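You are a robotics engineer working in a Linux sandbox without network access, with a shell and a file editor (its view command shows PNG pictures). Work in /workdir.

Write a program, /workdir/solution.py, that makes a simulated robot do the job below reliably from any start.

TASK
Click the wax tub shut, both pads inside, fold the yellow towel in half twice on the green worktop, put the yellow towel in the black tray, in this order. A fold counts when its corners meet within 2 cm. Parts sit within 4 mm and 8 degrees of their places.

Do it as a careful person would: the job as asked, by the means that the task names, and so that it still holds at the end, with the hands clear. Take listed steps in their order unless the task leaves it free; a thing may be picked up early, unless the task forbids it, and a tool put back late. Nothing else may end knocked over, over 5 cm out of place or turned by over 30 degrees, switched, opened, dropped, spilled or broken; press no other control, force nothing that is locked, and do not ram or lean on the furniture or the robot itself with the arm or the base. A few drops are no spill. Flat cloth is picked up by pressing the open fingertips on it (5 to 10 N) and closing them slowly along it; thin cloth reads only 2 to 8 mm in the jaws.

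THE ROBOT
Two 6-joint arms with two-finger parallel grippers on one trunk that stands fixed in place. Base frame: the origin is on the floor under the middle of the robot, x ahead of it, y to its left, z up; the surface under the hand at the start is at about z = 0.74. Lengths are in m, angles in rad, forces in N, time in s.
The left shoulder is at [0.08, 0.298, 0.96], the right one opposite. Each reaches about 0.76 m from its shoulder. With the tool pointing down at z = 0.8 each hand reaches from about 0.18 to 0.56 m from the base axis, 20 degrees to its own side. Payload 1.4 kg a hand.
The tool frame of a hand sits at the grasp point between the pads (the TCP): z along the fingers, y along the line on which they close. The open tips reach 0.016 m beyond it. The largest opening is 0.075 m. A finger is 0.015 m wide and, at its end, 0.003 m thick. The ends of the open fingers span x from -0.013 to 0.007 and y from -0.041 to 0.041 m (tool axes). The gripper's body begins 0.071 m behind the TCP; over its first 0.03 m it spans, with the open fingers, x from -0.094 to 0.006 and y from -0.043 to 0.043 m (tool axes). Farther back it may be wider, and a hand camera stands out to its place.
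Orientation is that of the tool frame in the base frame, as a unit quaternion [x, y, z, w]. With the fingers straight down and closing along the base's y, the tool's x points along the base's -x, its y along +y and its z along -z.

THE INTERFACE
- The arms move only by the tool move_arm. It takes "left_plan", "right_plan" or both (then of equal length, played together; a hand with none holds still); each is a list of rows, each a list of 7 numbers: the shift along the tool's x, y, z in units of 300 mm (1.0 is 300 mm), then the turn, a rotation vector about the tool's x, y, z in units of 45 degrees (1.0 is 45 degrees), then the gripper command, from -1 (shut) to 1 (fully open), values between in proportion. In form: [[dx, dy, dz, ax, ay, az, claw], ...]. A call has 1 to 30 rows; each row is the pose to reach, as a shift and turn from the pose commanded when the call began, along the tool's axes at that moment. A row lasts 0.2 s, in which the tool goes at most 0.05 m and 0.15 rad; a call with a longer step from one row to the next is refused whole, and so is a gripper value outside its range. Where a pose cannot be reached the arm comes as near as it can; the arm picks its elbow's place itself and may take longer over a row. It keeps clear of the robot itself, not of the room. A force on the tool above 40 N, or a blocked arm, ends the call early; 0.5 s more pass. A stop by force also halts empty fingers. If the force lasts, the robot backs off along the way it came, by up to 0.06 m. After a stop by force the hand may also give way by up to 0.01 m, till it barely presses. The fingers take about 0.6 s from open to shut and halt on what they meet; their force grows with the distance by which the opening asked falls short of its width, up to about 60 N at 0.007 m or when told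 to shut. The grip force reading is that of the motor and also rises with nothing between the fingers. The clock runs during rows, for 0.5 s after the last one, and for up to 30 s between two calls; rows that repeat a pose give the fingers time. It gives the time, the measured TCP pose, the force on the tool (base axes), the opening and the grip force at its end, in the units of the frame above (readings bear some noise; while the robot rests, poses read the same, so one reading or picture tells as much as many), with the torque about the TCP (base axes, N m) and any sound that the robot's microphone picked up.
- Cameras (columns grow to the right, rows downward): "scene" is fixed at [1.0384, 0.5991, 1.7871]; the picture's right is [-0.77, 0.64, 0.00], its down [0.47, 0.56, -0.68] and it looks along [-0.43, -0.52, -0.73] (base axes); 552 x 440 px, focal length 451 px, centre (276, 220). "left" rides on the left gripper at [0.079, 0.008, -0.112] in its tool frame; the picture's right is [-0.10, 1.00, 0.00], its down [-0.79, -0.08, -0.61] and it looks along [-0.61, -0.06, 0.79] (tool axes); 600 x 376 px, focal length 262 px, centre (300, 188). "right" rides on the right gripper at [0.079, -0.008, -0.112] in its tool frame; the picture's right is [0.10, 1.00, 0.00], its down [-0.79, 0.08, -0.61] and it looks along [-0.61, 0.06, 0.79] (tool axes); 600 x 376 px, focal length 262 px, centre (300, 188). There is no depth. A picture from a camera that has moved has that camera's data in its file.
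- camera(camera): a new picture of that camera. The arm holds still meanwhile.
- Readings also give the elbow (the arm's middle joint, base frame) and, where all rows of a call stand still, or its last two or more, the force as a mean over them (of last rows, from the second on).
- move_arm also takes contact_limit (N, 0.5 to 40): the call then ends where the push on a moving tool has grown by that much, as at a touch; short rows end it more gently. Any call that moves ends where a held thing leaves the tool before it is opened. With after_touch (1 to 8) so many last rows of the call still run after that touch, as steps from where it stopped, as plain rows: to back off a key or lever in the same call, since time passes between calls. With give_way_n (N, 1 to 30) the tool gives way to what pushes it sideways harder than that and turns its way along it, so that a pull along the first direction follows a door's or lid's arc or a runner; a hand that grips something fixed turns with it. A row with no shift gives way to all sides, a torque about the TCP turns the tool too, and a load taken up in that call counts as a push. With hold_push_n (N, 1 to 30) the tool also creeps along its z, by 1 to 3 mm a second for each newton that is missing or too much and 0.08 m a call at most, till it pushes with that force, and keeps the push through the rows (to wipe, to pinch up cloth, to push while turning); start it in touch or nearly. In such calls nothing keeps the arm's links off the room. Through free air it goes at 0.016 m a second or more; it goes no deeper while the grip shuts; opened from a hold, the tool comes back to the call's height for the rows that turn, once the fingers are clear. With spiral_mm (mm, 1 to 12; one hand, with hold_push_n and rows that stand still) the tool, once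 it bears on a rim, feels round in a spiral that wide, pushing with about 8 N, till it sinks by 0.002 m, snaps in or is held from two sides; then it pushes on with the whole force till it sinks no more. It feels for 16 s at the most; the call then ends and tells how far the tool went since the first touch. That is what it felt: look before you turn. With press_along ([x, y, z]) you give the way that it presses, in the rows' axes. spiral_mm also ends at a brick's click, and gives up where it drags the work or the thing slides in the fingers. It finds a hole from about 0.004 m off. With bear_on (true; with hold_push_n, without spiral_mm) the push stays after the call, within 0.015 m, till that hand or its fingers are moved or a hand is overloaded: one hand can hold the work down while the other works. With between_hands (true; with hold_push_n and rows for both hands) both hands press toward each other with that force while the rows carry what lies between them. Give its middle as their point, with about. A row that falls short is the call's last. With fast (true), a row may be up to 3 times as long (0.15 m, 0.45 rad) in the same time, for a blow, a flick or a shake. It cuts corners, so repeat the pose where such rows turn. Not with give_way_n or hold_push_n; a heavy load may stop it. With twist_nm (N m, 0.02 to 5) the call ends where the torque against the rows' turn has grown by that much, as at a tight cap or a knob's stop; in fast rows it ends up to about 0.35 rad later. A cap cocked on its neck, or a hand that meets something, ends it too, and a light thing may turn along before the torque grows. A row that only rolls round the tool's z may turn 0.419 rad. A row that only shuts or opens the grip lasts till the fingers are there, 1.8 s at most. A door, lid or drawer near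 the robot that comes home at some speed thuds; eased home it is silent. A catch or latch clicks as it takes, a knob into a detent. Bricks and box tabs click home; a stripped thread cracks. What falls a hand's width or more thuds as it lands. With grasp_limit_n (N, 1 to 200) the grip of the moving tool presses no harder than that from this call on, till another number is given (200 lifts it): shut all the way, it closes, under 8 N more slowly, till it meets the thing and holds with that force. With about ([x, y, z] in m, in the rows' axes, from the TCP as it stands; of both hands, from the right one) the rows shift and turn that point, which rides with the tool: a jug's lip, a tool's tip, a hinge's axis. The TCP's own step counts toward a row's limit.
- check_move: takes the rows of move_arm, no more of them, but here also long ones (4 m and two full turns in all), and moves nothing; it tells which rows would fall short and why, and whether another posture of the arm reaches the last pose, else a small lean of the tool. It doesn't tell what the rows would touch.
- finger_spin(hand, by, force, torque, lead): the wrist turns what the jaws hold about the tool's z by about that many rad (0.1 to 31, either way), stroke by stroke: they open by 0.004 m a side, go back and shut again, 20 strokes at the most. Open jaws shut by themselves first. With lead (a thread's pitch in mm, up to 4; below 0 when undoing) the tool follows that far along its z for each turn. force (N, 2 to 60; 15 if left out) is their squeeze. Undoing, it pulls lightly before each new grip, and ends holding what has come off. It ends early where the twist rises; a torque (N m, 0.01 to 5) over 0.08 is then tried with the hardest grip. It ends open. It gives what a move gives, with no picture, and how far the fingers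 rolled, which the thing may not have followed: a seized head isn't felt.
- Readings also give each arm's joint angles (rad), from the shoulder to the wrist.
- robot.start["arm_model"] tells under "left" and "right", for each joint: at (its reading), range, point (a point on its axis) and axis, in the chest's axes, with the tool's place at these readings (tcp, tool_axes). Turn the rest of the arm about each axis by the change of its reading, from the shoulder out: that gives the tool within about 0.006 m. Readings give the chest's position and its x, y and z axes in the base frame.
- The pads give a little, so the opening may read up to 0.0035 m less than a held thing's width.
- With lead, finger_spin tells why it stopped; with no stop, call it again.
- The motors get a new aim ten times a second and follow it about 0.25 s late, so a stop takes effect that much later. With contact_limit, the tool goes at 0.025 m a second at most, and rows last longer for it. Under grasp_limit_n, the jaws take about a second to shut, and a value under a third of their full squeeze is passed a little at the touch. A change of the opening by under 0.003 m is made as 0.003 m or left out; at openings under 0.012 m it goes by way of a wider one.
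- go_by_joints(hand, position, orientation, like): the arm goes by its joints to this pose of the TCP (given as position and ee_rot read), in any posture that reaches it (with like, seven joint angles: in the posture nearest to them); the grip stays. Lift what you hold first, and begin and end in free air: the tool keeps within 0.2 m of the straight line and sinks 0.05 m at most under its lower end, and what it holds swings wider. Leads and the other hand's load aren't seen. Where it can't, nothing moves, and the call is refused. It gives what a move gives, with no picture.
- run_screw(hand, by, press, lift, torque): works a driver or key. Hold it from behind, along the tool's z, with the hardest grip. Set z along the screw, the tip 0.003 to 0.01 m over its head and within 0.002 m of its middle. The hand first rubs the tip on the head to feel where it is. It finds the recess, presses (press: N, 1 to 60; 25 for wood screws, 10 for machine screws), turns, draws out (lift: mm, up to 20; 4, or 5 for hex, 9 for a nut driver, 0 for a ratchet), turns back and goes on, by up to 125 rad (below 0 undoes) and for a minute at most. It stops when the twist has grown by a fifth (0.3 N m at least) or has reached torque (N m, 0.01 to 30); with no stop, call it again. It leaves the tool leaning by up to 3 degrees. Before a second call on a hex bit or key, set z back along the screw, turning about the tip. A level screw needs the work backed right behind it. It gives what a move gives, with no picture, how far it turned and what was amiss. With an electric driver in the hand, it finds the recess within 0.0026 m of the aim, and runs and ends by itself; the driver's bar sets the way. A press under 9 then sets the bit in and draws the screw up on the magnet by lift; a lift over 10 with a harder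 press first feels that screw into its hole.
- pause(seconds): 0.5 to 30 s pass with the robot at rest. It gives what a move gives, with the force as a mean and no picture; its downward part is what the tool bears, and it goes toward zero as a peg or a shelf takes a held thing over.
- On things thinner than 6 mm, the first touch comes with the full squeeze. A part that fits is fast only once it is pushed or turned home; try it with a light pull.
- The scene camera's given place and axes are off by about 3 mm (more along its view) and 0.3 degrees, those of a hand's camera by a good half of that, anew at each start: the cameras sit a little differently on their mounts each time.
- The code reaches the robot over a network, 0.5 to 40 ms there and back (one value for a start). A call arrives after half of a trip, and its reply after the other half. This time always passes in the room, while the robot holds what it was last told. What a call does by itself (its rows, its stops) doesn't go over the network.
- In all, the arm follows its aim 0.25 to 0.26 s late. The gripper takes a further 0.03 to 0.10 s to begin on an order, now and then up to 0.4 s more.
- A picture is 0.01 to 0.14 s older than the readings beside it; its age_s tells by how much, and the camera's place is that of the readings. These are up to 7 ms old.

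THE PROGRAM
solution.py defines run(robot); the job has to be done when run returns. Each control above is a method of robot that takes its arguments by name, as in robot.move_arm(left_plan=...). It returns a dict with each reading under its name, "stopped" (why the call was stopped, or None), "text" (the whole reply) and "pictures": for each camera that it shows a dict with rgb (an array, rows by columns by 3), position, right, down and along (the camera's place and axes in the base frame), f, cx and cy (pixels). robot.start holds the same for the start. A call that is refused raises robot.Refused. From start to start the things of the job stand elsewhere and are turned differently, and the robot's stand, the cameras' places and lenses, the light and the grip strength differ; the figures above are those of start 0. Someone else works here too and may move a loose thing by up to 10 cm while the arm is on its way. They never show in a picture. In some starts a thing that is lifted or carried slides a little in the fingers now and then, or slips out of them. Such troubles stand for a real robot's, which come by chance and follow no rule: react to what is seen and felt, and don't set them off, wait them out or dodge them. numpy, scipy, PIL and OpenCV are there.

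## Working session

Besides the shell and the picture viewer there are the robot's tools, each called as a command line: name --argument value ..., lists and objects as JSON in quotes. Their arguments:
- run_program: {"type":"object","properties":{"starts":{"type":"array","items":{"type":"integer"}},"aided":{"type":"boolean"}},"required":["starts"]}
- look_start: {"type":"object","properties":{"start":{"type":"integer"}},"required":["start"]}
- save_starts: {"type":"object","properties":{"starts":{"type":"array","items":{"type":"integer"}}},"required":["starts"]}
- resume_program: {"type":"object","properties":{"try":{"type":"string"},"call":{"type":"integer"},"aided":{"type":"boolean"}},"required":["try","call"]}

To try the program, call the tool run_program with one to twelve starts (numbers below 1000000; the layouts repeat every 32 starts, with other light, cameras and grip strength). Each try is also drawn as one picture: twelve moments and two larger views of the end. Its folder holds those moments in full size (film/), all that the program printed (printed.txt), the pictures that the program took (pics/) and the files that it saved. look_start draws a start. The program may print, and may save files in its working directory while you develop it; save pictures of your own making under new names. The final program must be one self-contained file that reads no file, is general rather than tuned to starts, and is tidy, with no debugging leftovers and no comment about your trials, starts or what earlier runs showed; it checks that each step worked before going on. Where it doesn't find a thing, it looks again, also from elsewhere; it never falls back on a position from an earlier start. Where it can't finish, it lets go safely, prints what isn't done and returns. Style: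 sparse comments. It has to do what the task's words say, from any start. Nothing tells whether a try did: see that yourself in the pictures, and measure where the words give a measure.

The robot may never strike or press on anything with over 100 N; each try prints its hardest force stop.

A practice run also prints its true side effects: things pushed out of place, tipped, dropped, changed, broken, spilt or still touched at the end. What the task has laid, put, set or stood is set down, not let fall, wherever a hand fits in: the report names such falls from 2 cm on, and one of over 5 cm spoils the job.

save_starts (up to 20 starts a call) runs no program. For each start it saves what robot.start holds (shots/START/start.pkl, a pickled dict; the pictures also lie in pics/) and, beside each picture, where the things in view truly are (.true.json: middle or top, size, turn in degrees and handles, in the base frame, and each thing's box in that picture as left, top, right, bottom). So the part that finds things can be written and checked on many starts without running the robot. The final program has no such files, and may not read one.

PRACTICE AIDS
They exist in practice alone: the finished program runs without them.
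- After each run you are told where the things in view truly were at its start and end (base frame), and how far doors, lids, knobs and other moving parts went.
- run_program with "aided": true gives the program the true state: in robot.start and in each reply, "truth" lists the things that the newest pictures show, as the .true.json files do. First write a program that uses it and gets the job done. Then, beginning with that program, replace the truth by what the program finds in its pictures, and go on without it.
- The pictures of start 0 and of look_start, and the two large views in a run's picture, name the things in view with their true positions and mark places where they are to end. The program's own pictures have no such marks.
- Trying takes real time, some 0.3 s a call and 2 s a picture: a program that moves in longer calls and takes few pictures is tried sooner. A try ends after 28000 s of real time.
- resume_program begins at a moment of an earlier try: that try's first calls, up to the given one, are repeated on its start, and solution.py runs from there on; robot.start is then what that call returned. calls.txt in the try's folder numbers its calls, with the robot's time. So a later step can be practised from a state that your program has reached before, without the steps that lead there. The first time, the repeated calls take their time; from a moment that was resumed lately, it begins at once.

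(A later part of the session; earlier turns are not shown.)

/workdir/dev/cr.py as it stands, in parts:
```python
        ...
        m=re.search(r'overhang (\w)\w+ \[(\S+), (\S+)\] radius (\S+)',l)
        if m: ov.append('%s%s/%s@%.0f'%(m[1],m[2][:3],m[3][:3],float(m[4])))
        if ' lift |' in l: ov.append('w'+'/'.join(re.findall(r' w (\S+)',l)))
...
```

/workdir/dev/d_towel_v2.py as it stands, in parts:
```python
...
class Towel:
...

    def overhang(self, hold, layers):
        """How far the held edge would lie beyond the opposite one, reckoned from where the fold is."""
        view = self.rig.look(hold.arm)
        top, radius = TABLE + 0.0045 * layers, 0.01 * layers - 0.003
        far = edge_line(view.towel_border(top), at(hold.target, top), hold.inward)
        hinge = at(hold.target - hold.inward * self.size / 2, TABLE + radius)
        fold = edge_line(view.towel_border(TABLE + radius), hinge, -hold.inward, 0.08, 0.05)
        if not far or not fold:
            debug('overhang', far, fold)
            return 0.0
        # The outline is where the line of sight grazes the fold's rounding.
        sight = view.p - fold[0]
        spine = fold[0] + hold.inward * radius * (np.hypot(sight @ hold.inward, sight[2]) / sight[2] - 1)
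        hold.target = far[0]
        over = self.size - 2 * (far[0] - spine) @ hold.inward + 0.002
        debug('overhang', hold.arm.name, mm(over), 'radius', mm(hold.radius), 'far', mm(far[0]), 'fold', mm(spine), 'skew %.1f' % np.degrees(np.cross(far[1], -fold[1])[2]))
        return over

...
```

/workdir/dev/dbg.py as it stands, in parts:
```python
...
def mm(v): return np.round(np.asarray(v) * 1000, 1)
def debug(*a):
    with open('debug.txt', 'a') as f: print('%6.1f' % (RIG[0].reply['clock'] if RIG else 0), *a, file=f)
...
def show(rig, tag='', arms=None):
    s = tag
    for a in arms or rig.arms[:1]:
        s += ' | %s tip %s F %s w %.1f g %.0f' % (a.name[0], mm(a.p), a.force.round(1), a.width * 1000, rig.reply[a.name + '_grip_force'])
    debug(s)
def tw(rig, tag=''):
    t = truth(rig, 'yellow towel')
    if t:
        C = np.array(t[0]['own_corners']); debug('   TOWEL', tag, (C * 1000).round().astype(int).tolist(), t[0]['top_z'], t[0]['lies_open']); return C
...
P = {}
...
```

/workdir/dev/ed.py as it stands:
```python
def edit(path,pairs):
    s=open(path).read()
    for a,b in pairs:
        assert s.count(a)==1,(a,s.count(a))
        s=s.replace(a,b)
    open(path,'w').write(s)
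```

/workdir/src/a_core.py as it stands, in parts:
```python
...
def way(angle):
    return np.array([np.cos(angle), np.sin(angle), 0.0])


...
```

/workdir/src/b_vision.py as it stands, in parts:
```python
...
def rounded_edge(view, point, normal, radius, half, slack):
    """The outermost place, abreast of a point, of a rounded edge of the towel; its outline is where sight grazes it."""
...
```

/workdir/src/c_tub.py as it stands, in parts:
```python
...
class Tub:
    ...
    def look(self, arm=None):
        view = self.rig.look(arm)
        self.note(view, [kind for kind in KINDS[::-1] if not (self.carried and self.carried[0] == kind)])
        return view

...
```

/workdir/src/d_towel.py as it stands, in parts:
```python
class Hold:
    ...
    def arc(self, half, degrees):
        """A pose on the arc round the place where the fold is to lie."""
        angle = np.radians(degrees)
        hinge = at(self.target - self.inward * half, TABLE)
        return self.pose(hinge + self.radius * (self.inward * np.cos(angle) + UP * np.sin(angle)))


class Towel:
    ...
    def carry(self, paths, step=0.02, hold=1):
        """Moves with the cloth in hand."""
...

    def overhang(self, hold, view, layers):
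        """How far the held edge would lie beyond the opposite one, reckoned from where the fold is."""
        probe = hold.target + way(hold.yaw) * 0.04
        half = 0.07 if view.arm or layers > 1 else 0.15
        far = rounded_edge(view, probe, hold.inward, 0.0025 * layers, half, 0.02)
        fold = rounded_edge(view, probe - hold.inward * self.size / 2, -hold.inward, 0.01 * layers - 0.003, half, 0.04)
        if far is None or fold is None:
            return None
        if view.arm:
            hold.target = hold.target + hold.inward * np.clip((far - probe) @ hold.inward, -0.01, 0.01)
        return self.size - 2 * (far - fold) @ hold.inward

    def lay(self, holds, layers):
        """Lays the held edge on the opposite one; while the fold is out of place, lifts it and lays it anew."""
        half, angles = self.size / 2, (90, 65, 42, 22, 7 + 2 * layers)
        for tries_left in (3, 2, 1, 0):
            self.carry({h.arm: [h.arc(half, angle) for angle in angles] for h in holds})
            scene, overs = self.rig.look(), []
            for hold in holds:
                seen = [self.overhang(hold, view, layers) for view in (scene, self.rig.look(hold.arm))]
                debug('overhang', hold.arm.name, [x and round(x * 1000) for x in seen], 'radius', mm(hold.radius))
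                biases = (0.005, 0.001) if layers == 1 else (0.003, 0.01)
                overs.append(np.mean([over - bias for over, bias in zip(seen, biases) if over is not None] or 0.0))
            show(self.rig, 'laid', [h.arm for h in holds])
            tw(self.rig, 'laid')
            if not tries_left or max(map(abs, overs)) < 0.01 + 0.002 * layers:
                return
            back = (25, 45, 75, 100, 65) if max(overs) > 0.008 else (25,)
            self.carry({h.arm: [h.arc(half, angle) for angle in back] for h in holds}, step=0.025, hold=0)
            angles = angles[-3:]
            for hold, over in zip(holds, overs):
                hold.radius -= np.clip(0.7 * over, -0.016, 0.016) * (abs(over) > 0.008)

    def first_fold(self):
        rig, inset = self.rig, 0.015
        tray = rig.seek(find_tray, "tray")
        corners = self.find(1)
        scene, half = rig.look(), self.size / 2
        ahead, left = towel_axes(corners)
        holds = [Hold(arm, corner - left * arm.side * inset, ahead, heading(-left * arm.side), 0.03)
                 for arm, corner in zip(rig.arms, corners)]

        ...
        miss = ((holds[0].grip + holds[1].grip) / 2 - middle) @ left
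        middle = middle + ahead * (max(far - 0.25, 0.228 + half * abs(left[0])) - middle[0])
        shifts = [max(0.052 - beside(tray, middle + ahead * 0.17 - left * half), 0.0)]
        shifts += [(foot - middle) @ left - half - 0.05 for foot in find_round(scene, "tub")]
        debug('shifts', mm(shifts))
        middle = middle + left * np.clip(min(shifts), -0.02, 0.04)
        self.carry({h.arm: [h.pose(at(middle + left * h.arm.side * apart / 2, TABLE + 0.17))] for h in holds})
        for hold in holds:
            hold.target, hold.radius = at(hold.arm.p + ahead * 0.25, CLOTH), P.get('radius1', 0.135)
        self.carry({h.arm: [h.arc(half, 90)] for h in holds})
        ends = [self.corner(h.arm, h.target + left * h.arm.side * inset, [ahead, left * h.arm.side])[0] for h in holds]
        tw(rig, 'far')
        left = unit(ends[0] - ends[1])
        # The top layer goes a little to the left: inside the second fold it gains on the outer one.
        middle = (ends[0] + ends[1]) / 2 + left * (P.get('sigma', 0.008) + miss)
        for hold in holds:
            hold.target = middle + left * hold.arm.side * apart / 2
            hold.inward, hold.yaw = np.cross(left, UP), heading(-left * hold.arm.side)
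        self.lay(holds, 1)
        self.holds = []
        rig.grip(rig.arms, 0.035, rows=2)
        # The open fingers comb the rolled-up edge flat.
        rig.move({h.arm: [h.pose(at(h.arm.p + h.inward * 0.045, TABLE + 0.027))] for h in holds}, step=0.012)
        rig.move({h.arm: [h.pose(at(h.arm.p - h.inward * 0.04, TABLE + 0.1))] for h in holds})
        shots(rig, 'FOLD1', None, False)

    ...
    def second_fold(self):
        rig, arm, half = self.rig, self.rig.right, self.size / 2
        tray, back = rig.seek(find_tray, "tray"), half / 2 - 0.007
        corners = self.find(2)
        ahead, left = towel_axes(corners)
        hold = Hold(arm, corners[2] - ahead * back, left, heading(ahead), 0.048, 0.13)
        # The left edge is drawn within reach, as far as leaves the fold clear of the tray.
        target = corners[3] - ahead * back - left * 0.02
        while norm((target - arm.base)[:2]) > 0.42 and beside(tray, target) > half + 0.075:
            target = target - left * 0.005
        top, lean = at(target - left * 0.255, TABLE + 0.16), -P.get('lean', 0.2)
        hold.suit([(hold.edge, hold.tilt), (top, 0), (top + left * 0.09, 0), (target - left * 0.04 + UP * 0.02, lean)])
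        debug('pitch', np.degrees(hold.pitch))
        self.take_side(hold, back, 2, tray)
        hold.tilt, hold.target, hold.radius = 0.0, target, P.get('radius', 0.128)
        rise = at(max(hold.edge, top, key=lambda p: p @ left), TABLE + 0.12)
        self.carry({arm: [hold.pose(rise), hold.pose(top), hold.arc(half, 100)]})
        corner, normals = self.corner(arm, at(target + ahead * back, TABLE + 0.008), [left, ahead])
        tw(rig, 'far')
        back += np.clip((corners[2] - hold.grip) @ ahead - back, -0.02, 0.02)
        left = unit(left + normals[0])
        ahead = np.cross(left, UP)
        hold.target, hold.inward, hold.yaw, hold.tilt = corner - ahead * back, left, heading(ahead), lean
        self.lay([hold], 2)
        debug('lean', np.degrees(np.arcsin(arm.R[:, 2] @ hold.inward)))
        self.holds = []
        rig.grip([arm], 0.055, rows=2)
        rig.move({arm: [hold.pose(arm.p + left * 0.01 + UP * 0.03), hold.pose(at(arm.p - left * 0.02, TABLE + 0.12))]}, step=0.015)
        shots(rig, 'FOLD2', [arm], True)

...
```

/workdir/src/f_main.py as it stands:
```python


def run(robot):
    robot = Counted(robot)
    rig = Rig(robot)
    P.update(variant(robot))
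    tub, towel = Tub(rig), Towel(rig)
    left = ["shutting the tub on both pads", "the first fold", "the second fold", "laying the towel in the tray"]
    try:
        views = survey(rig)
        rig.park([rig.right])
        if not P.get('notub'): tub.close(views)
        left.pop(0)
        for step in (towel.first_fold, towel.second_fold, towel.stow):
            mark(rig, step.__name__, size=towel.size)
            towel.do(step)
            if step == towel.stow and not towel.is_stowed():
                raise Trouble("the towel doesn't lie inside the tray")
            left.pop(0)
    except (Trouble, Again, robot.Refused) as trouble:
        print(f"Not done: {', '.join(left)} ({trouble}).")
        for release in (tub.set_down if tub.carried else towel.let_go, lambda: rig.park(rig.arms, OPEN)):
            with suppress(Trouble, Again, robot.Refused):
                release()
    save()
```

```bash
cd /workdir && python3 - <<'E'
exec(open('dev/ed.py').read())
s=open('src/d_towel.py').read()
i=s.index('    def lay('); j=s.index('    def first_fold')
s=s[:i]+'''    def lay(self, holds, layers, low, high):
        """Lays the held edge on the opposite one, and lays it anew till its overhang is between low and high."""
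        half, angles, aim = self.size / 2, (90, 65, 42, 22, 7 + 2 * layers), 0.7 * low + 0.3 * high
        for tries_left in range(5, -1, -1):
            self.carry({h.arm: [h.arc(half, angle) for angle in angles] for h in holds})
            overs = [self.overhang(hold, layers) for hold in holds]
            show(self.rig, 'laid', [h.arm for h in holds])
            tw(self.rig, 'laid')
            if not tries_left or all(over is None or low < over <= high for over in overs):
                return
            # A fold rolls on when it is pulled, but goes back only when it is lifted.
            too_far = any(over and over > high for over in overs)
            back = (25, 45, 75, 100, 65) if too_far else (25,)
            self.carry({h.arm: [h.arc(half, angle) for angle in back] for h in holds}, step=0.025, hold=0)
            for hold, over in zip(holds, overs):
                if over and over > high:
                    hold.radius -= P.get('minus', 0.016)
                elif over and over <= low:
                    hold.radius += np.clip(0.7 * (aim - over), 0.005, 0.016)
            angles, low = angles[-3:], min(low, -0.005) if too_far else low

'''+s[j:]
i=s.index('    def overhang('); j=s.index('    def lay(')
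s=s[:i]+'''    def overhang(self, hold, layers):
        """How far the held edge would lie beyond the opposite one, reckoned from where the fold is; None if that is hidden."""
        probe = hold.target + way(hold.yaw) * 0.04
        for camera in (hold.arm, None):
            view, half = self.rig.look(camera), 0.07 if camera or layers > 1 else 0.15
            far = rounded_edge(view, probe, hold.inward, 0.0025 * layers, half, 0.02)
            fold = rounded_edge(view, probe - hold.inward * self.size / 2, -hold.inward, 0.01 * layers - 0.003, half, 0.04)
            if far is not None and fold is not None:
                debug('overhang', hold.arm.name, [round(1000 * (self.size - 2 * (far - fold) @ hold.inward)), 'h' if camera else 's'], 'radius', mm(hold.radius))
                return self.size - 2 * (far - fold) @ hold.inward
        return None

'''+s[j:]
open('src/d_towel.py','w').write(s)
edit('src/d_towel.py',[("self.lay(holds, 1)","self.lay(holds, 1, -0.008, 0.015)"),("self.lay([hold], 2)","self.lay([hold], 2, P.get('low', 0.008), 0.022)"),
("P.get('radius1', 0.135)","0.14 + 0.005 * hold.arm.side"),("P.get('radius', 0.128)","P.get('radius', 0.131)")])
edit('dev/cr.py',[("'%s%s/%s@%.0f'%(m[1],m[2][:3],m[3][:3],float(m[4]))","'%s%s%s@%.0f'%(m[1],m[2][:3],'s'*('s' in m[3]),float(m[4]))")])
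E
echo "{'all': dict(notub=1), **{k: dict(radius=.142, low=.022) for k in (20,16,5,4,9,17)}}" > dev/variants.txt; ./mk.sh src/c_tub.py src/d_towel.py src/e_survey.py src/f_main.py
```

```text
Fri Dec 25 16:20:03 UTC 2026
```

run_program --starts '[148,144,133,132,137,145,150,154,155,156,157,158]' --aided true

```text
start 148: the program ran to its end; ended at 135 s after 114 calls; force stops 0; side effects: none; picture: runs/039_start148/film.png
truly, at the start (base frame, m): wax tub middle [0.353, 0.288, 0.772], turned -43.0 degrees; wax pad middle [0.306, 0.179, 0.748], turned -144.0 degrees; wax pad middle [0.528, 0.341, 0.748], turned 2.0 degrees; tub lid middle [0.339, 0.379, 0.747], turned -93.0 degrees; yellow towel middle [0.458, -0.028, 0.744], its own corners [[0.264, 0.123, 0.744], [0.298, -0.219, 0.743], [0.653, -0.187, 0.745], [0.616, 0.166, 0.744]], 97% lying open; green worktop top [0.552, -0.05, 0.74], turned -90.0 degrees; black tray top [0.41, -0.4, 0.744], turned -90.0 degrees; black tray middle [0.41, -0.4, 0.76], turned -90.0 degrees
truly, at the end (base frame, m): wax tub middle [0.353, 0.288, 0.772], turned -43.0 degrees; wax pad middle [0.306, 0.179, 0.748], turned -144.0 degrees; wax pad middle [0.528, 0.341, 0.748], turned 2.0 degrees; tub lid middle [0.339, 0.379, 0.747], turned -93.0 degrees; yellow towel middle [0.417, -0.406, 0.756], its own corners [[0.501, -0.317, 0.75], [0.504, -0.312, 0.753], [0.498, -0.327, 0.765], [0.504, -0.325, 0.747]], 26% lying open; green worktop top [0.552, -0.05, 0.74], turned -90.0 degrees; black tray top [0.41, -0.4, 0.744], turned -90.0 degrees; black tray middle [0.41, -0.4, 0.76], turned -90.0 degrees

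start 144: the program ran to its end; ended at 130 s after 111 calls; force stops 0; side effects: none; picture: runs/039_start144/film.png
truly, at the start (base frame, m): wax tub middle [0.318, 0.327, 0.772], turned 90.0 degrees; wax pad middle [0.619, 0.377, 0.748], turned 49.0 degrees; wax pad middle [0.52, 0.328, 0.748], turned 89.0 degrees; tub lid middle [0.348, 0.503, 0.747], turned -145.0 degrees; yellow towel middle [0.446, 0.048, 0.744], its own corners [[0.258, 0.206, 0.744], [0.278, -0.137, 0.743], [0.635, -0.119, 0.745], [0.611, 0.236, 0.744]], 97% lying open; green worktop top [0.552, 0.0, 0.74], turned -90.0 degrees; black tray top [0.41, -0.35, 0.744], turned -90.0 degrees; black tray middle [0.41, -0.35, 0.76], turned -90.0 degrees
truly, at the end (base frame, m): wax tub middle [0.318, 0.327, 0.772], turned 90.0 degrees; wax pad middle [0.619, 0.377, 0.748], turned 49.0 degrees; wax pad middle [0.52, 0.328, 0.748], turned 89.0 degrees; tub lid middle [0.348, 0.503, 0.747], turned -145.0 degrees; yellow towel middle [0.407, -0.35, 0.756], its own corners [[0.488, -0.263, 0.753], [0.497, -0.261, 0.758], [0.495, -0.272, 0.765], [0.488, -0.263, 0.747]], 26% lying open; green worktop top [0.552, 0.0, 0.74], turned -90.0 degrees; black tray top [0.41, -0.35, 0.744], turned -90.0 degrees; black tray middle [0.41, -0.35, 0.76], turned -90.0 degrees

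start 133: the program ran to its end; ended at 151 s after 122 calls; force stops 0; side effects: none; picture: runs/039_start133/film.png
truly, at the start (base frame, m): wax tub middle [0.343, 0.304, 0.772], turned -173.0 degrees; wax pad middle [0.528, 0.32, 0.748], turned 60.0 degrees; wax pad middle [0.434, 0.446, 0.748], turned -103.0 degrees; tub lid middle [0.209, 0.316, 0.747], turned -86.0 degrees; yellow towel middle [0.45, 0.013, 0.744], its own corners [[0.25, 0.155, 0.744], [0.299, -0.185, 0.743], [0.652, -0.137, 0.745], [0.599, 0.214, 0.744]], 98% lying open; green worktop top [0.502, 0.0, 0.74], turned -90.0 degrees; black tray top [0.36, -0.35, 0.744], turned -90.0 degrees; black tray middle [0.36, -0.35, 0.76], turned -90.0 degrees
truly, at the end (base frame, m): wax tub middle [0.343, 0.304, 0.772], turned -173.0 degrees; wax pad middle [0.528, 0.32, 0.748], turned 60.0 degrees; wax pad middle [0.434, 0.446, 0.748], turned -103.0 degrees; tub lid middle [0.209, 0.316, 0.747], turned -86.0 degrees; yellow towel middle [0.365, -0.352, 0.756], its own corners [[0.446, -0.264, 0.751], [0.453, -0.261, 0.753], [0.449, -0.274, 0.766], [0.448, -0.269, 0.747]], 27% lying open; green worktop top [0.502, 0.0, 0.74], turned -90.0 degrees; black tray top [0.36, -0.35, 0.744], turned -90.0 degrees; black tray middle [0.36, -0.35, 0.76], turned -90.0 degrees

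start 132: the program ran to its end; ended at 131 s after 109 calls; force stops 0; side effects: none; picture: runs/039_start132/film.png
truly, at the start (base frame, m): wax tub middle [0.419, 0.174, 0.772], turned 169.0 degrees; wax pad middle [0.602, 0.212, 0.748], turned 180.0 degrees; wax pad middle [0.515, 0.113, 0.748], turned 36.0 degrees; tub lid middle [0.298, 0.3, 0.747], turned 16.0 degrees; yellow towel middle [0.476, -0.146, 0.744], its own corners [[0.281, 0.003, 0.744], [0.318, -0.339, 0.743], [0.673, -0.303, 0.745], [0.632, 0.05, 0.744]], 98% lying open; green worktop top [0.602, -0.15, 0.74], turned -90.0 degrees; black tray top [0.46, -0.5, 0.744], turned -90.0 degrees; red tray middle [0.36, 0.76, 0.753], turned -90.0 degrees
truly, at the end (base frame, m): wax tub middle [0.419, 0.174, 0.772], turned 169.0 degrees; wax pad middle [0.602, 0.212, 0.748], turned 180.0 degrees; wax pad middle [0.515, 0.113, 0.748], turned 36.0 degrees; tub lid middle [0.298, 0.3, 0.747], turned 16.0 degrees; yellow towel middle [0.458, -0.497, 0.756], its own corners [[0.534, -0.41, 0.752], [0.545, -0.409, 0.751], [0.551, -0.425, 0.763], [0.536, -0.408, 0.747]], 26% lying open; green worktop top [0.602, -0.15, 0.74], turned -90.0 degrees; black tray top [0.46, -0.5, 0.744], turned -90.0 degrees; black tray middle [0.46, -0.5, 0.76], turned -90.0 degrees; red tray middle [0.36, 0.76, 0.753], turned -90.0 degrees

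start 137: the program ran to its end; ended at 138 s after 111 calls; force stops 0; side effects: none; picture: runs/039_start137/film.png
truly, at the start (base frame, m): wax tub middle [0.337, 0.311, 0.772], turned 58.0 degrees; wax pad middle [0.194, 0.422, 0.748], turned -1.0 degrees; wax pad middle [0.479, 0.297, 0.748], turned -117.0 degrees; tub lid middle [0.306, 0.437, 0.747], turned -92.0 degrees; yellow towel middle [0.501, 0.014, 0.744], its own corners [[0.3, 0.155, 0.744], [0.351, -0.185, 0.743], [0.704, -0.135, 0.745], [0.649, 0.216, 0.744]], 97% lying open; green worktop top [0.502, 0.0, 0.74], turned -90.0 degrees; black tray top [0.36, -0.35, 0.744], turned -90.0 degrees
truly, at the end (base frame, m): wax tub middle [0.337, 0.311, 0.772], turned 58.0 degrees; wax pad middle [0.194, 0.422, 0.748], turned -1.0 degrees; wax pad middle [0.479, 0.297, 0.748], turned -117.0 degrees; tub lid middle [0.306, 0.437, 0.747], turned -92.0 degrees; yellow towel middle [0.365, -0.351, 0.756], its own corners [[0.45, -0.263, 0.752], [0.453, -0.259, 0.755], [0.448, -0.273, 0.766], [0.449, -0.267, 0.747]], 27% lying open; green worktop top [0.502, 0.0, 0.74], turned -90.0 degrees; black tray top [0.36, -0.35, 0.744], turned -90.0 degrees; black tray middle [0.36, -0.35, 0.76], turned -90.0 degrees

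start 145: the program ran to its end; ended at 134 s after 116 calls; force stops 0; side effects: none; picture: runs/039_start145/film.png
truly, at the start (base frame, m): wax tub middle [0.53, 0.262, 0.772], turned 104.0 degrees; wax pad middle [0.428, 0.327, 0.748], turned 67.0 degrees; wax pad middle [0.315, 0.404, 0.748], turned 23.0 degrees; tub lid middle [0.322, 0.304, 0.747], turned -85.0 degrees; yellow towel middle [0.539, 0.043, 0.744], its own corners [[0.351, 0.201, 0.744], [0.372, -0.142, 0.743], [0.728, -0.124, 0.745], [0.704, 0.231, 0.744]], 98% lying open; green worktop top [0.602, 0.0, 0.74], turned -90.0 degrees; black tray top [0.46, -0.35, 0.744], turned -90.0 degrees; black tray middle [0.46, -0.35, 0.76], turned -90.0 degrees
truly, at the end (base frame, m): wax tub middle [0.53, 0.262, 0.772], turned 104.0 degrees; wax pad middle [0.428, 0.327, 0.748], turned 67.0 degrees; wax pad middle [0.315, 0.404, 0.748], turned 23.0 degrees; tub lid middle [0.322, 0.304, 0.747], turned -85.0 degrees; yellow towel middle [0.473, -0.357, 0.756], its own corners [[0.552, -0.266, 0.752], [0.558, -0.263, 0.755], [0.557, -0.28, 0.766], [0.553, -0.267, 0.747]], 26% lying open; green worktop top [0.602, 0.0, 0.74], turned -90.0 degrees; black tray top [0.46, -0.35, 0.744], turned -90.0 degrees; black tray middle [0.46, -0.35, 0.76], turned -90.0 degrees

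start 150: the program ran to its end; ended at 117 s after 104 calls; force stops 0; side effects: none; picture: runs/039_start150/film.png
truly, at the start (base frame, m): wax tub middle [0.308, 0.513, 0.772], turned -179.0 degrees; wax pad middle [0.348, 0.246, 0.748], turned 36.0 degrees; wax pad middle [0.491, 0.424, 0.748], turned 131.0 degrees; tub lid middle [0.335, 0.374, 0.747], turned -47.0 degrees; yellow towel middle [0.431, 0.003, 0.744], its own corners [[0.233, 0.148, 0.744], [0.276, -0.192, 0.743], [0.631, -0.151, 0.745], [0.584, 0.202, 0.744]], 98% lying open; green worktop top [0.502, 0.0, 0.74], turned -90.0 degrees; black tray top [0.36, -0.35, 0.744], turned -90.0 degrees
truly, at the end (base frame, m): wax tub middle [0.308, 0.513, 0.772], turned -179.0 degrees; wax pad middle [0.348, 0.246, 0.748], turned 36.0 degrees; wax pad middle [0.491, 0.424, 0.748], turned 131.0 degrees; tub lid middle [0.335, 0.374, 0.747], turned -47.0 degrees; yellow towel middle [0.367, -0.347, 0.756], its own corners [[0.454, -0.264, 0.752], [0.46, -0.262, 0.757], [0.456, -0.276, 0.764], [0.454, -0.266, 0.747]], 25% lying open; green worktop top [0.502, 0.0, 0.74], turned -90.0 degrees; black tray top [0.36, -0.35, 0.744], turned -90.0 degrees; black tray middle [0.36, -0.35, 0.76], turned -90.0 degrees

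start 154: the program ran to its end; ended at 118 s after 107 calls; force stops 0; side effects: none; picture: runs/039_start154/film.png
truly, at the start (base frame, m): wax tub middle [0.566, 0.531, 0.772], turned 18.0 degrees; wax pad middle [0.428, 0.481, 0.748], turned -167.0 degrees; wax pad middle [0.462, 0.326, 0.748], turned 41.0 degrees; tub lid middle [0.33, 0.576, 0.747], turned -132.0 degrees; yellow towel middle [0.452, 0.058, 0.744], its own corners [[0.254, 0.202, 0.744], [0.298, -0.138, 0.743], [0.652, -0.095, 0.745], [0.604, 0.258, 0.744]], 98% lying open; green worktop top [0.552, 0.05, 0.74], turned -90.0 degrees; black tray top [0.41, -0.3, 0.744], turned -90.0 degrees; black tray middle [0.41, -0.3, 0.76], turned -90.0 degrees
truly, at the end (base frame, m): wax tub middle [0.566, 0.531, 0.772], turned 18.0 degrees; wax pad middle [0.428, 0.481, 0.748], turned -167.0 degrees; wax pad middle [0.462, 0.326, 0.748], turned 41.0 degrees; tub lid middle [0.33, 0.576, 0.747], turned -132.0 degrees; yellow towel middle [0.418, -0.296, 0.756], its own corners [[0.494, -0.203, 0.753], [0.5, -0.204, 0.757], [0.498, -0.217, 0.765], [0.496, -0.201, 0.747]], 25% lying open; green worktop top [0.552, 0.05, 0.74], turned -90.0 degrees; black tray top [0.41, -0.3, 0.744], turned -90.0 degrees; black tray middle [0.41, -0.3, 0.76], turned -90.0 degrees

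start 155: the program ran to its end; ended at 125 s after 112 calls; force stops 0; side effects: wax towel on the floor; picture: runs/039_start155/film.png
truly, at the start (base frame, m): wax tub middle [0.435, 0.223, 0.772], turned -26.0 degrees; wax pad middle [0.321, 0.062, 0.748], turned -19.0 degrees; wax pad middle [0.578, 0.117, 0.748], turned -74.0 degrees; tub lid middle [0.398, 0.321, 0.747], turned 70.0 degrees; yellow towel middle [0.509, -0.138, 0.744], its own corners [[0.297, -0.015, 0.744], [0.376, -0.349, 0.743], [0.724, -0.269, 0.745], [0.639, 0.076, 0.744]], 98% lying open; green worktop top [0.552, -0.15, 0.74], turned -90.0 degrees; black tray top [0.41, -0.5, 0.744], turned -90.0 degrees; red tray middle [0.31, 0.76, 0.753], turned -90.0 degrees
truly, at the end (base frame, m): wax tub middle [0.435, 0.223, 0.772], turned -26.0 degrees; wax pad middle [0.321, 0.062, 0.748], turned -19.0 degrees; wax pad middle [0.578, 0.117, 0.748], turned -74.0 degrees; tub lid middle [0.398, 0.321, 0.747], turned 70.0 degrees; yellow towel middle [0.189, -0.367, 0.017], its own corners [[0.087, -0.393, 0.035], [0.072, -0.338, 0.006], [0.067, -0.389, 0.006], [0.093, -0.401, 0.042]], 24% lying open; green worktop top [0.552, -0.15, 0.74], turned -90.0 degrees; black tray top [0.41, -0.5, 0.744], turned -90.0 degrees; black tray middle [0.41, -0.5, 0.76], turned -90.0 degrees
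Not done: laying the towel in the tray (the towel, flat and square, can't be found).

start 156: the program ran to its end; ended at 127 s after 107 calls; force stops 0; side effects: none; picture: runs/039_start156/film.png
truly, at the start (base frame, m): wax tub middle [0.417, 0.42, 0.772], turned 35.0 degrees; wax pad middle [0.484, 0.191, 0.748], turned 110.0 degrees; wax pad middle [0.418, 0.279, 0.748], turned -163.0 degrees; tub lid middle [0.345, 0.186, 0.747], turned -46.0 degrees; yellow towel middle [0.435, -0.071, 0.744], its own corners [[0.223, 0.053, 0.744], [0.301, -0.281, 0.743], [0.649, -0.204, 0.745], [0.566, 0.142, 0.744]], 98% lying open; green worktop top [0.552, -0.1, 0.74], turned -90.0 degrees; black tray top [0.41, -0.45, 0.744], turned -90.0 degrees
truly, at the end (base frame, m): wax tub middle [0.417, 0.42, 0.772], turned 35.0 degrees; wax pad middle [0.484, 0.191, 0.748], turned 110.0 degrees; wax pad middle [0.418, 0.279, 0.748], turned -163.0 degrees; tub lid middle [0.345, 0.186, 0.747], turned -46.0 degrees; yellow towel middle [0.417, -0.451, 0.756], its own corners [[0.499, -0.362, 0.751], [0.508, -0.364, 0.752], [0.501, -0.376, 0.765], [0.503, -0.368, 0.747]], 26% lying open; green worktop top [0.552, -0.1, 0.74], turned -90.0 degrees; black tray top [0.41, -0.45, 0.744], turned -90.0 degrees; black tray middle [0.41, -0.45, 0.76], turned -90.0 degrees

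start 157: the program ran to its end; ended at 124 s after 111 calls; force stops 0; side effects: none; picture: runs/039_start157/film.png
truly, at the start (base frame, m): wax tub middle [0.272, 0.275, 0.772], turned 92.0 degrees; wax pad middle [0.361, 0.343, 0.748], turned -69.0 degrees; wax pad middle [0.405, 0.44, 0.748], turned 161.0 degrees; tub lid middle [0.303, 0.457, 0.747], turned -2.0 degrees; yellow towel middle [0.467, 0.083, 0.744], its own corners [[0.27, 0.229, 0.744], [0.311, -0.111, 0.743], [0.666, -0.072, 0.745], [0.621, 0.281, 0.744]], 98% lying open; green worktop top [0.502, 0.05, 0.74], turned -90.0 degrees; black tray top [0.36, -0.3, 0.744], turned -90.0 degrees; black tray middle [0.36, -0.3, 0.76], turned -90.0 degrees
truly, at the end (base frame, m): wax tub middle [0.272, 0.275, 0.772], turned 92.0 degrees; wax pad middle [0.361, 0.343, 0.748], turned -69.0 degrees; wax pad middle [0.405, 0.44, 0.748], turned 161.0 degrees; tub lid middle [0.303, 0.457, 0.747], turned -2.0 degrees; yellow towel middle [0.359, -0.3, 0.757], its own corners [[0.44, -0.21, 0.753], [0.454, -0.232, 0.747], [0.457, -0.239, 0.76], [0.44, -0.204, 0.747]], 28% lying open; green worktop top [0.502, 0.05, 0.74], turned -90.0 degrees; black tray top [0.36, -0.3, 0.744], turned -90.0 degrees; black tray middle [0.36, -0.3, 0.76], turned -90.0 degrees

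start 158: the program ran to its end; ended at 121 s after 104 calls; force stops 0; side effects: none; picture: runs/039_start158/film.png
truly, at the start (base frame, m): wax tub middle [0.39, 0.443, 0.772], turned 144.0 degrees; wax pad middle [0.443, 0.243, 0.748], turned -154.0 degrees; wax pad middle [0.509, 0.465, 0.748], turned -168.0 degrees; tub lid middle [0.354, 0.268, 0.747], turned 89.0 degrees; yellow towel middle [0.463, 0.004, 0.744], its own corners [[0.264, 0.147, 0.744], [0.31, -0.193, 0.743], [0.664, -0.148, 0.745], [0.614, 0.204, 0.744]], 98% lying open; green worktop top [0.552, 0.0, 0.74], turned -90.0 degrees; black tray top [0.41, -0.35, 0.744], turned -90.0 degrees
truly, at the end (base frame, m): wax tub middle [0.39, 0.443, 0.772], turned 144.0 degrees; wax pad middle [0.443, 0.243, 0.748], turned -154.0 degrees; wax pad middle [0.509, 0.465, 0.748], turned -168.0 degrees; tub lid middle [0.354, 0.268, 0.747], turned 89.0 degrees; yellow towel middle [0.415, -0.354, 0.756], its own corners [[0.489, -0.259, 0.752], [0.499, -0.259, 0.755], [0.499, -0.273, 0.764], [0.492, -0.264, 0.747]], 26% lying open; green worktop top [0.552, 0.0, 0.74], turned -90.0 degrees; black tray top [0.41, -0.35, 0.744], turned -90.0 degrees; black tray middle [0.41, -0.35, 0.76], turned -90.0 degrees
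```

```bash
cd /workdir && python3 dev/cr.py 039 | grep -v VARIANT
```

```text
== 039_start132
   FOLD1 max 13 A-D [-6 2 5] B-C [ 5 12 13] top 0.757 w3.7/2.5 l-1@145 r-2@135
   FOLD2 max 13 A[-7 1 5] B[0 7 4] C[ 0 -6 19] D@[504 -59 743] top 0.784 pitch0 w7.4 r2@142 r28@156 r3@140 lean-11
  STOWED max 23 A[-2 -2 5] B[ 9 -1 4] C[ 15 -17 16] D@[ 536 -408 747] top 0.773 w12.4
== 039_start133
   FOLD1 max 24 A-D [-5 7 7] B-C [11 21 13] top 0.758 w3.2/2.3 l2@145 r9@135
   FOLD2 max 14 A[-4 7 4] B[-5 10 9] C[-14 0 21] D@[513 51 743] top 0.775 pitch8 w6.8 r9@142 r11@151 r33@159 r9@143 lean-10
  STOWED max 14 A[-2 5 4] B[5 8 6] C[ 1 -5 19] D@[ 448 -269 747] top 0.774 w12.0
== 039_start137
   FOLD1 max 26 A-D [-5 7 12] B-C [16 21 9] top 0.758 w5.0/4.4 l2@145 r10@135
   FOLD2 max 21 A[-4 7 4] B[-8 10 8] C[-21 -2 18] D@[521 50 744] top 0.776 pitch12 w7.0 r3@142 r16@155 r27@160 r1@144 lean-10
  STOWED max 15 A[1 4 5] B[4 8 8] C[-1 -6 19] D@[ 449 -267 747] top 0.775 w12.7
== 039_start144
   FOLD1 max 14 A-D [-6 4 12] B-C [ 4 13 4] top 0.76 w4.1/2.7 l-1@145 r-4@135
   FOLD2 max  8 A[-4 5 4] B[ 2 6 10] C[-2 -1 18] D@[504 34 744] top 0.773 pitch8 w6.7 r3@142 r30@155 r6@139 lean-8
  STOWED max 11 A[0 0 6] B[ 9 2 11] C[ 7 -9 18] D@[ 488 -263 747] top 0.776 w12.8
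== 039_start145
   FOLD1 max 21 A-D [-4 6 4] B-C [14 16 9] top 0.758 w4.7/2.9 l6@145 r19@135 l8@145 r9@119
   FOLD2 max 18 A[-3 6 4] B[-10 12 7] C[-18 0 19] D@[507 24 743] top 0.777 pitch4 w6.4 r10@142 r12@150 r32@157 r8@141 lean-9
  STOWED max 17 A[-1 1 5] B[5 4 8] C[ 4 -13 19] D@[ 553 -267 747] top 0.774 w12.8
== 039_start148
   FOLD1 max 25 A-D [-4 5 4] B-C [16 19 9] top 0.757 w4.1/2.7 l3@145 r9@135
   FOLD2 max 20 A[-4 6 3] B[-10 9 8] C[-20 -3 18] D@[519 -8 744] top 0.78 pitch0 w7.1 r3@142 r30@155 r2@139 lean-10
  STOWED max 16 A[-3 8 3] B[ 0 13 6] C[-6 -2 18] D@[ 504 -325 747] top 0.774 w12.2
== 039_start150
   FOLD1 max 19 A-D [-5 7 7] B-C [ 9 17 10] top 0.759 w4.9/4.6 l-1@145 r3@135
   FOLD2 max 13 A[-5 8 5] B[-1 7 11] C[-10 -2 19] D@[514 42 743] top 0.771 pitch8 w6.4 r11@131 lean-9
  STOWED max 15 A[0 2 5] B[ 6 4 10] C[ 2 -10 17] D@[ 454 -266 747] top 0.772 w12.2
== 039_start154
   FOLD1 max 21 A-D [-4 6 5] B-C [12 17 5] top 0.759 w4.2/3.5 l3@145 r9@135
   FOLD2 max 17 A[-6 6 3] B[-5 6 12] C[-17 -2 20] D@[509 97 743] top 0.775 pitch20 w6.4 r3@131 r13@138 lean-11
  STOWED max 16 A[-2 -2 6] B[ 4 -3 10] C[ 2 -16 18] D@[ 496 -201 747] top 0.778 w11.5
== 039_start155
   FOLD1 max 24 A-D [-6 3 4] B-C [ 9 22 12] top 0.759 w4.4/4.4 l0@145 r1@135
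   FOLD2 max 13 A[-6 5 4] B[7 5 0] C[-3 3 16] D@[510 -79 743] top 0.774 pitch0 w6.5 r-11@131 r9@147 lean-11
   107.6 AGAIN the hand is held up
   PRINTED Not done: laying the towel in the tray (the towel, flat and square, can't be found).
== 039_start156
   FOLD1 max 25 A-D [-6 6 5] B-C [12 22 11] top 0.757 w4.1/4.1 l4@145 r15@135
   FOLD2 max 17 A[-7 6 3] B[2 2 6] C[-12 -7 17] D@[538 -53 744] top 0.774 pitch4 w7.0 r12@131 lean-11
  STOWED max 14 A[-4 6 4] B[5 4 5] C[-2 -8 18] D@[ 503 -368 747] top 0.774 w11.4
== 039_start157
   FOLD1 max 21 A-D [-7 4 2] B-C [ 5 20 12] top 0.76 w3.0/3.4 l3@145 r28@135 l2@145 r7@119
   FOLD2 max 21 A[-5 5 3] B[10 -9 6] C[ 2 -12 19] D@[504 99 743] top 0.771 pitch20 w6.1 r12@131 lean-11
  STOWED max 39 A[ 0 -6 6] B[ 14 -28 0] C[ 17 -35 13] D@[ 440 -204 747] top 0.779 w11.0
== 039_start158
   FOLD1 max 17 A-D [-6 6 11] B-C [ 7 15 7] top 0.76 w3.9/3.4 l-5@145 r1@135
   FOLD2 max 14 A[-4 7 4] B[ 2 2 10] C[-3 -7 19] D@[508 48 744] top 0.771 pitch12 w6.2 r12@131 lean-11
  STOWED max 17 A[-3 5 5] B[7 5 8] C[ 7 -9 17] D@[ 492 -264 747] top 0.773 w12.3
```

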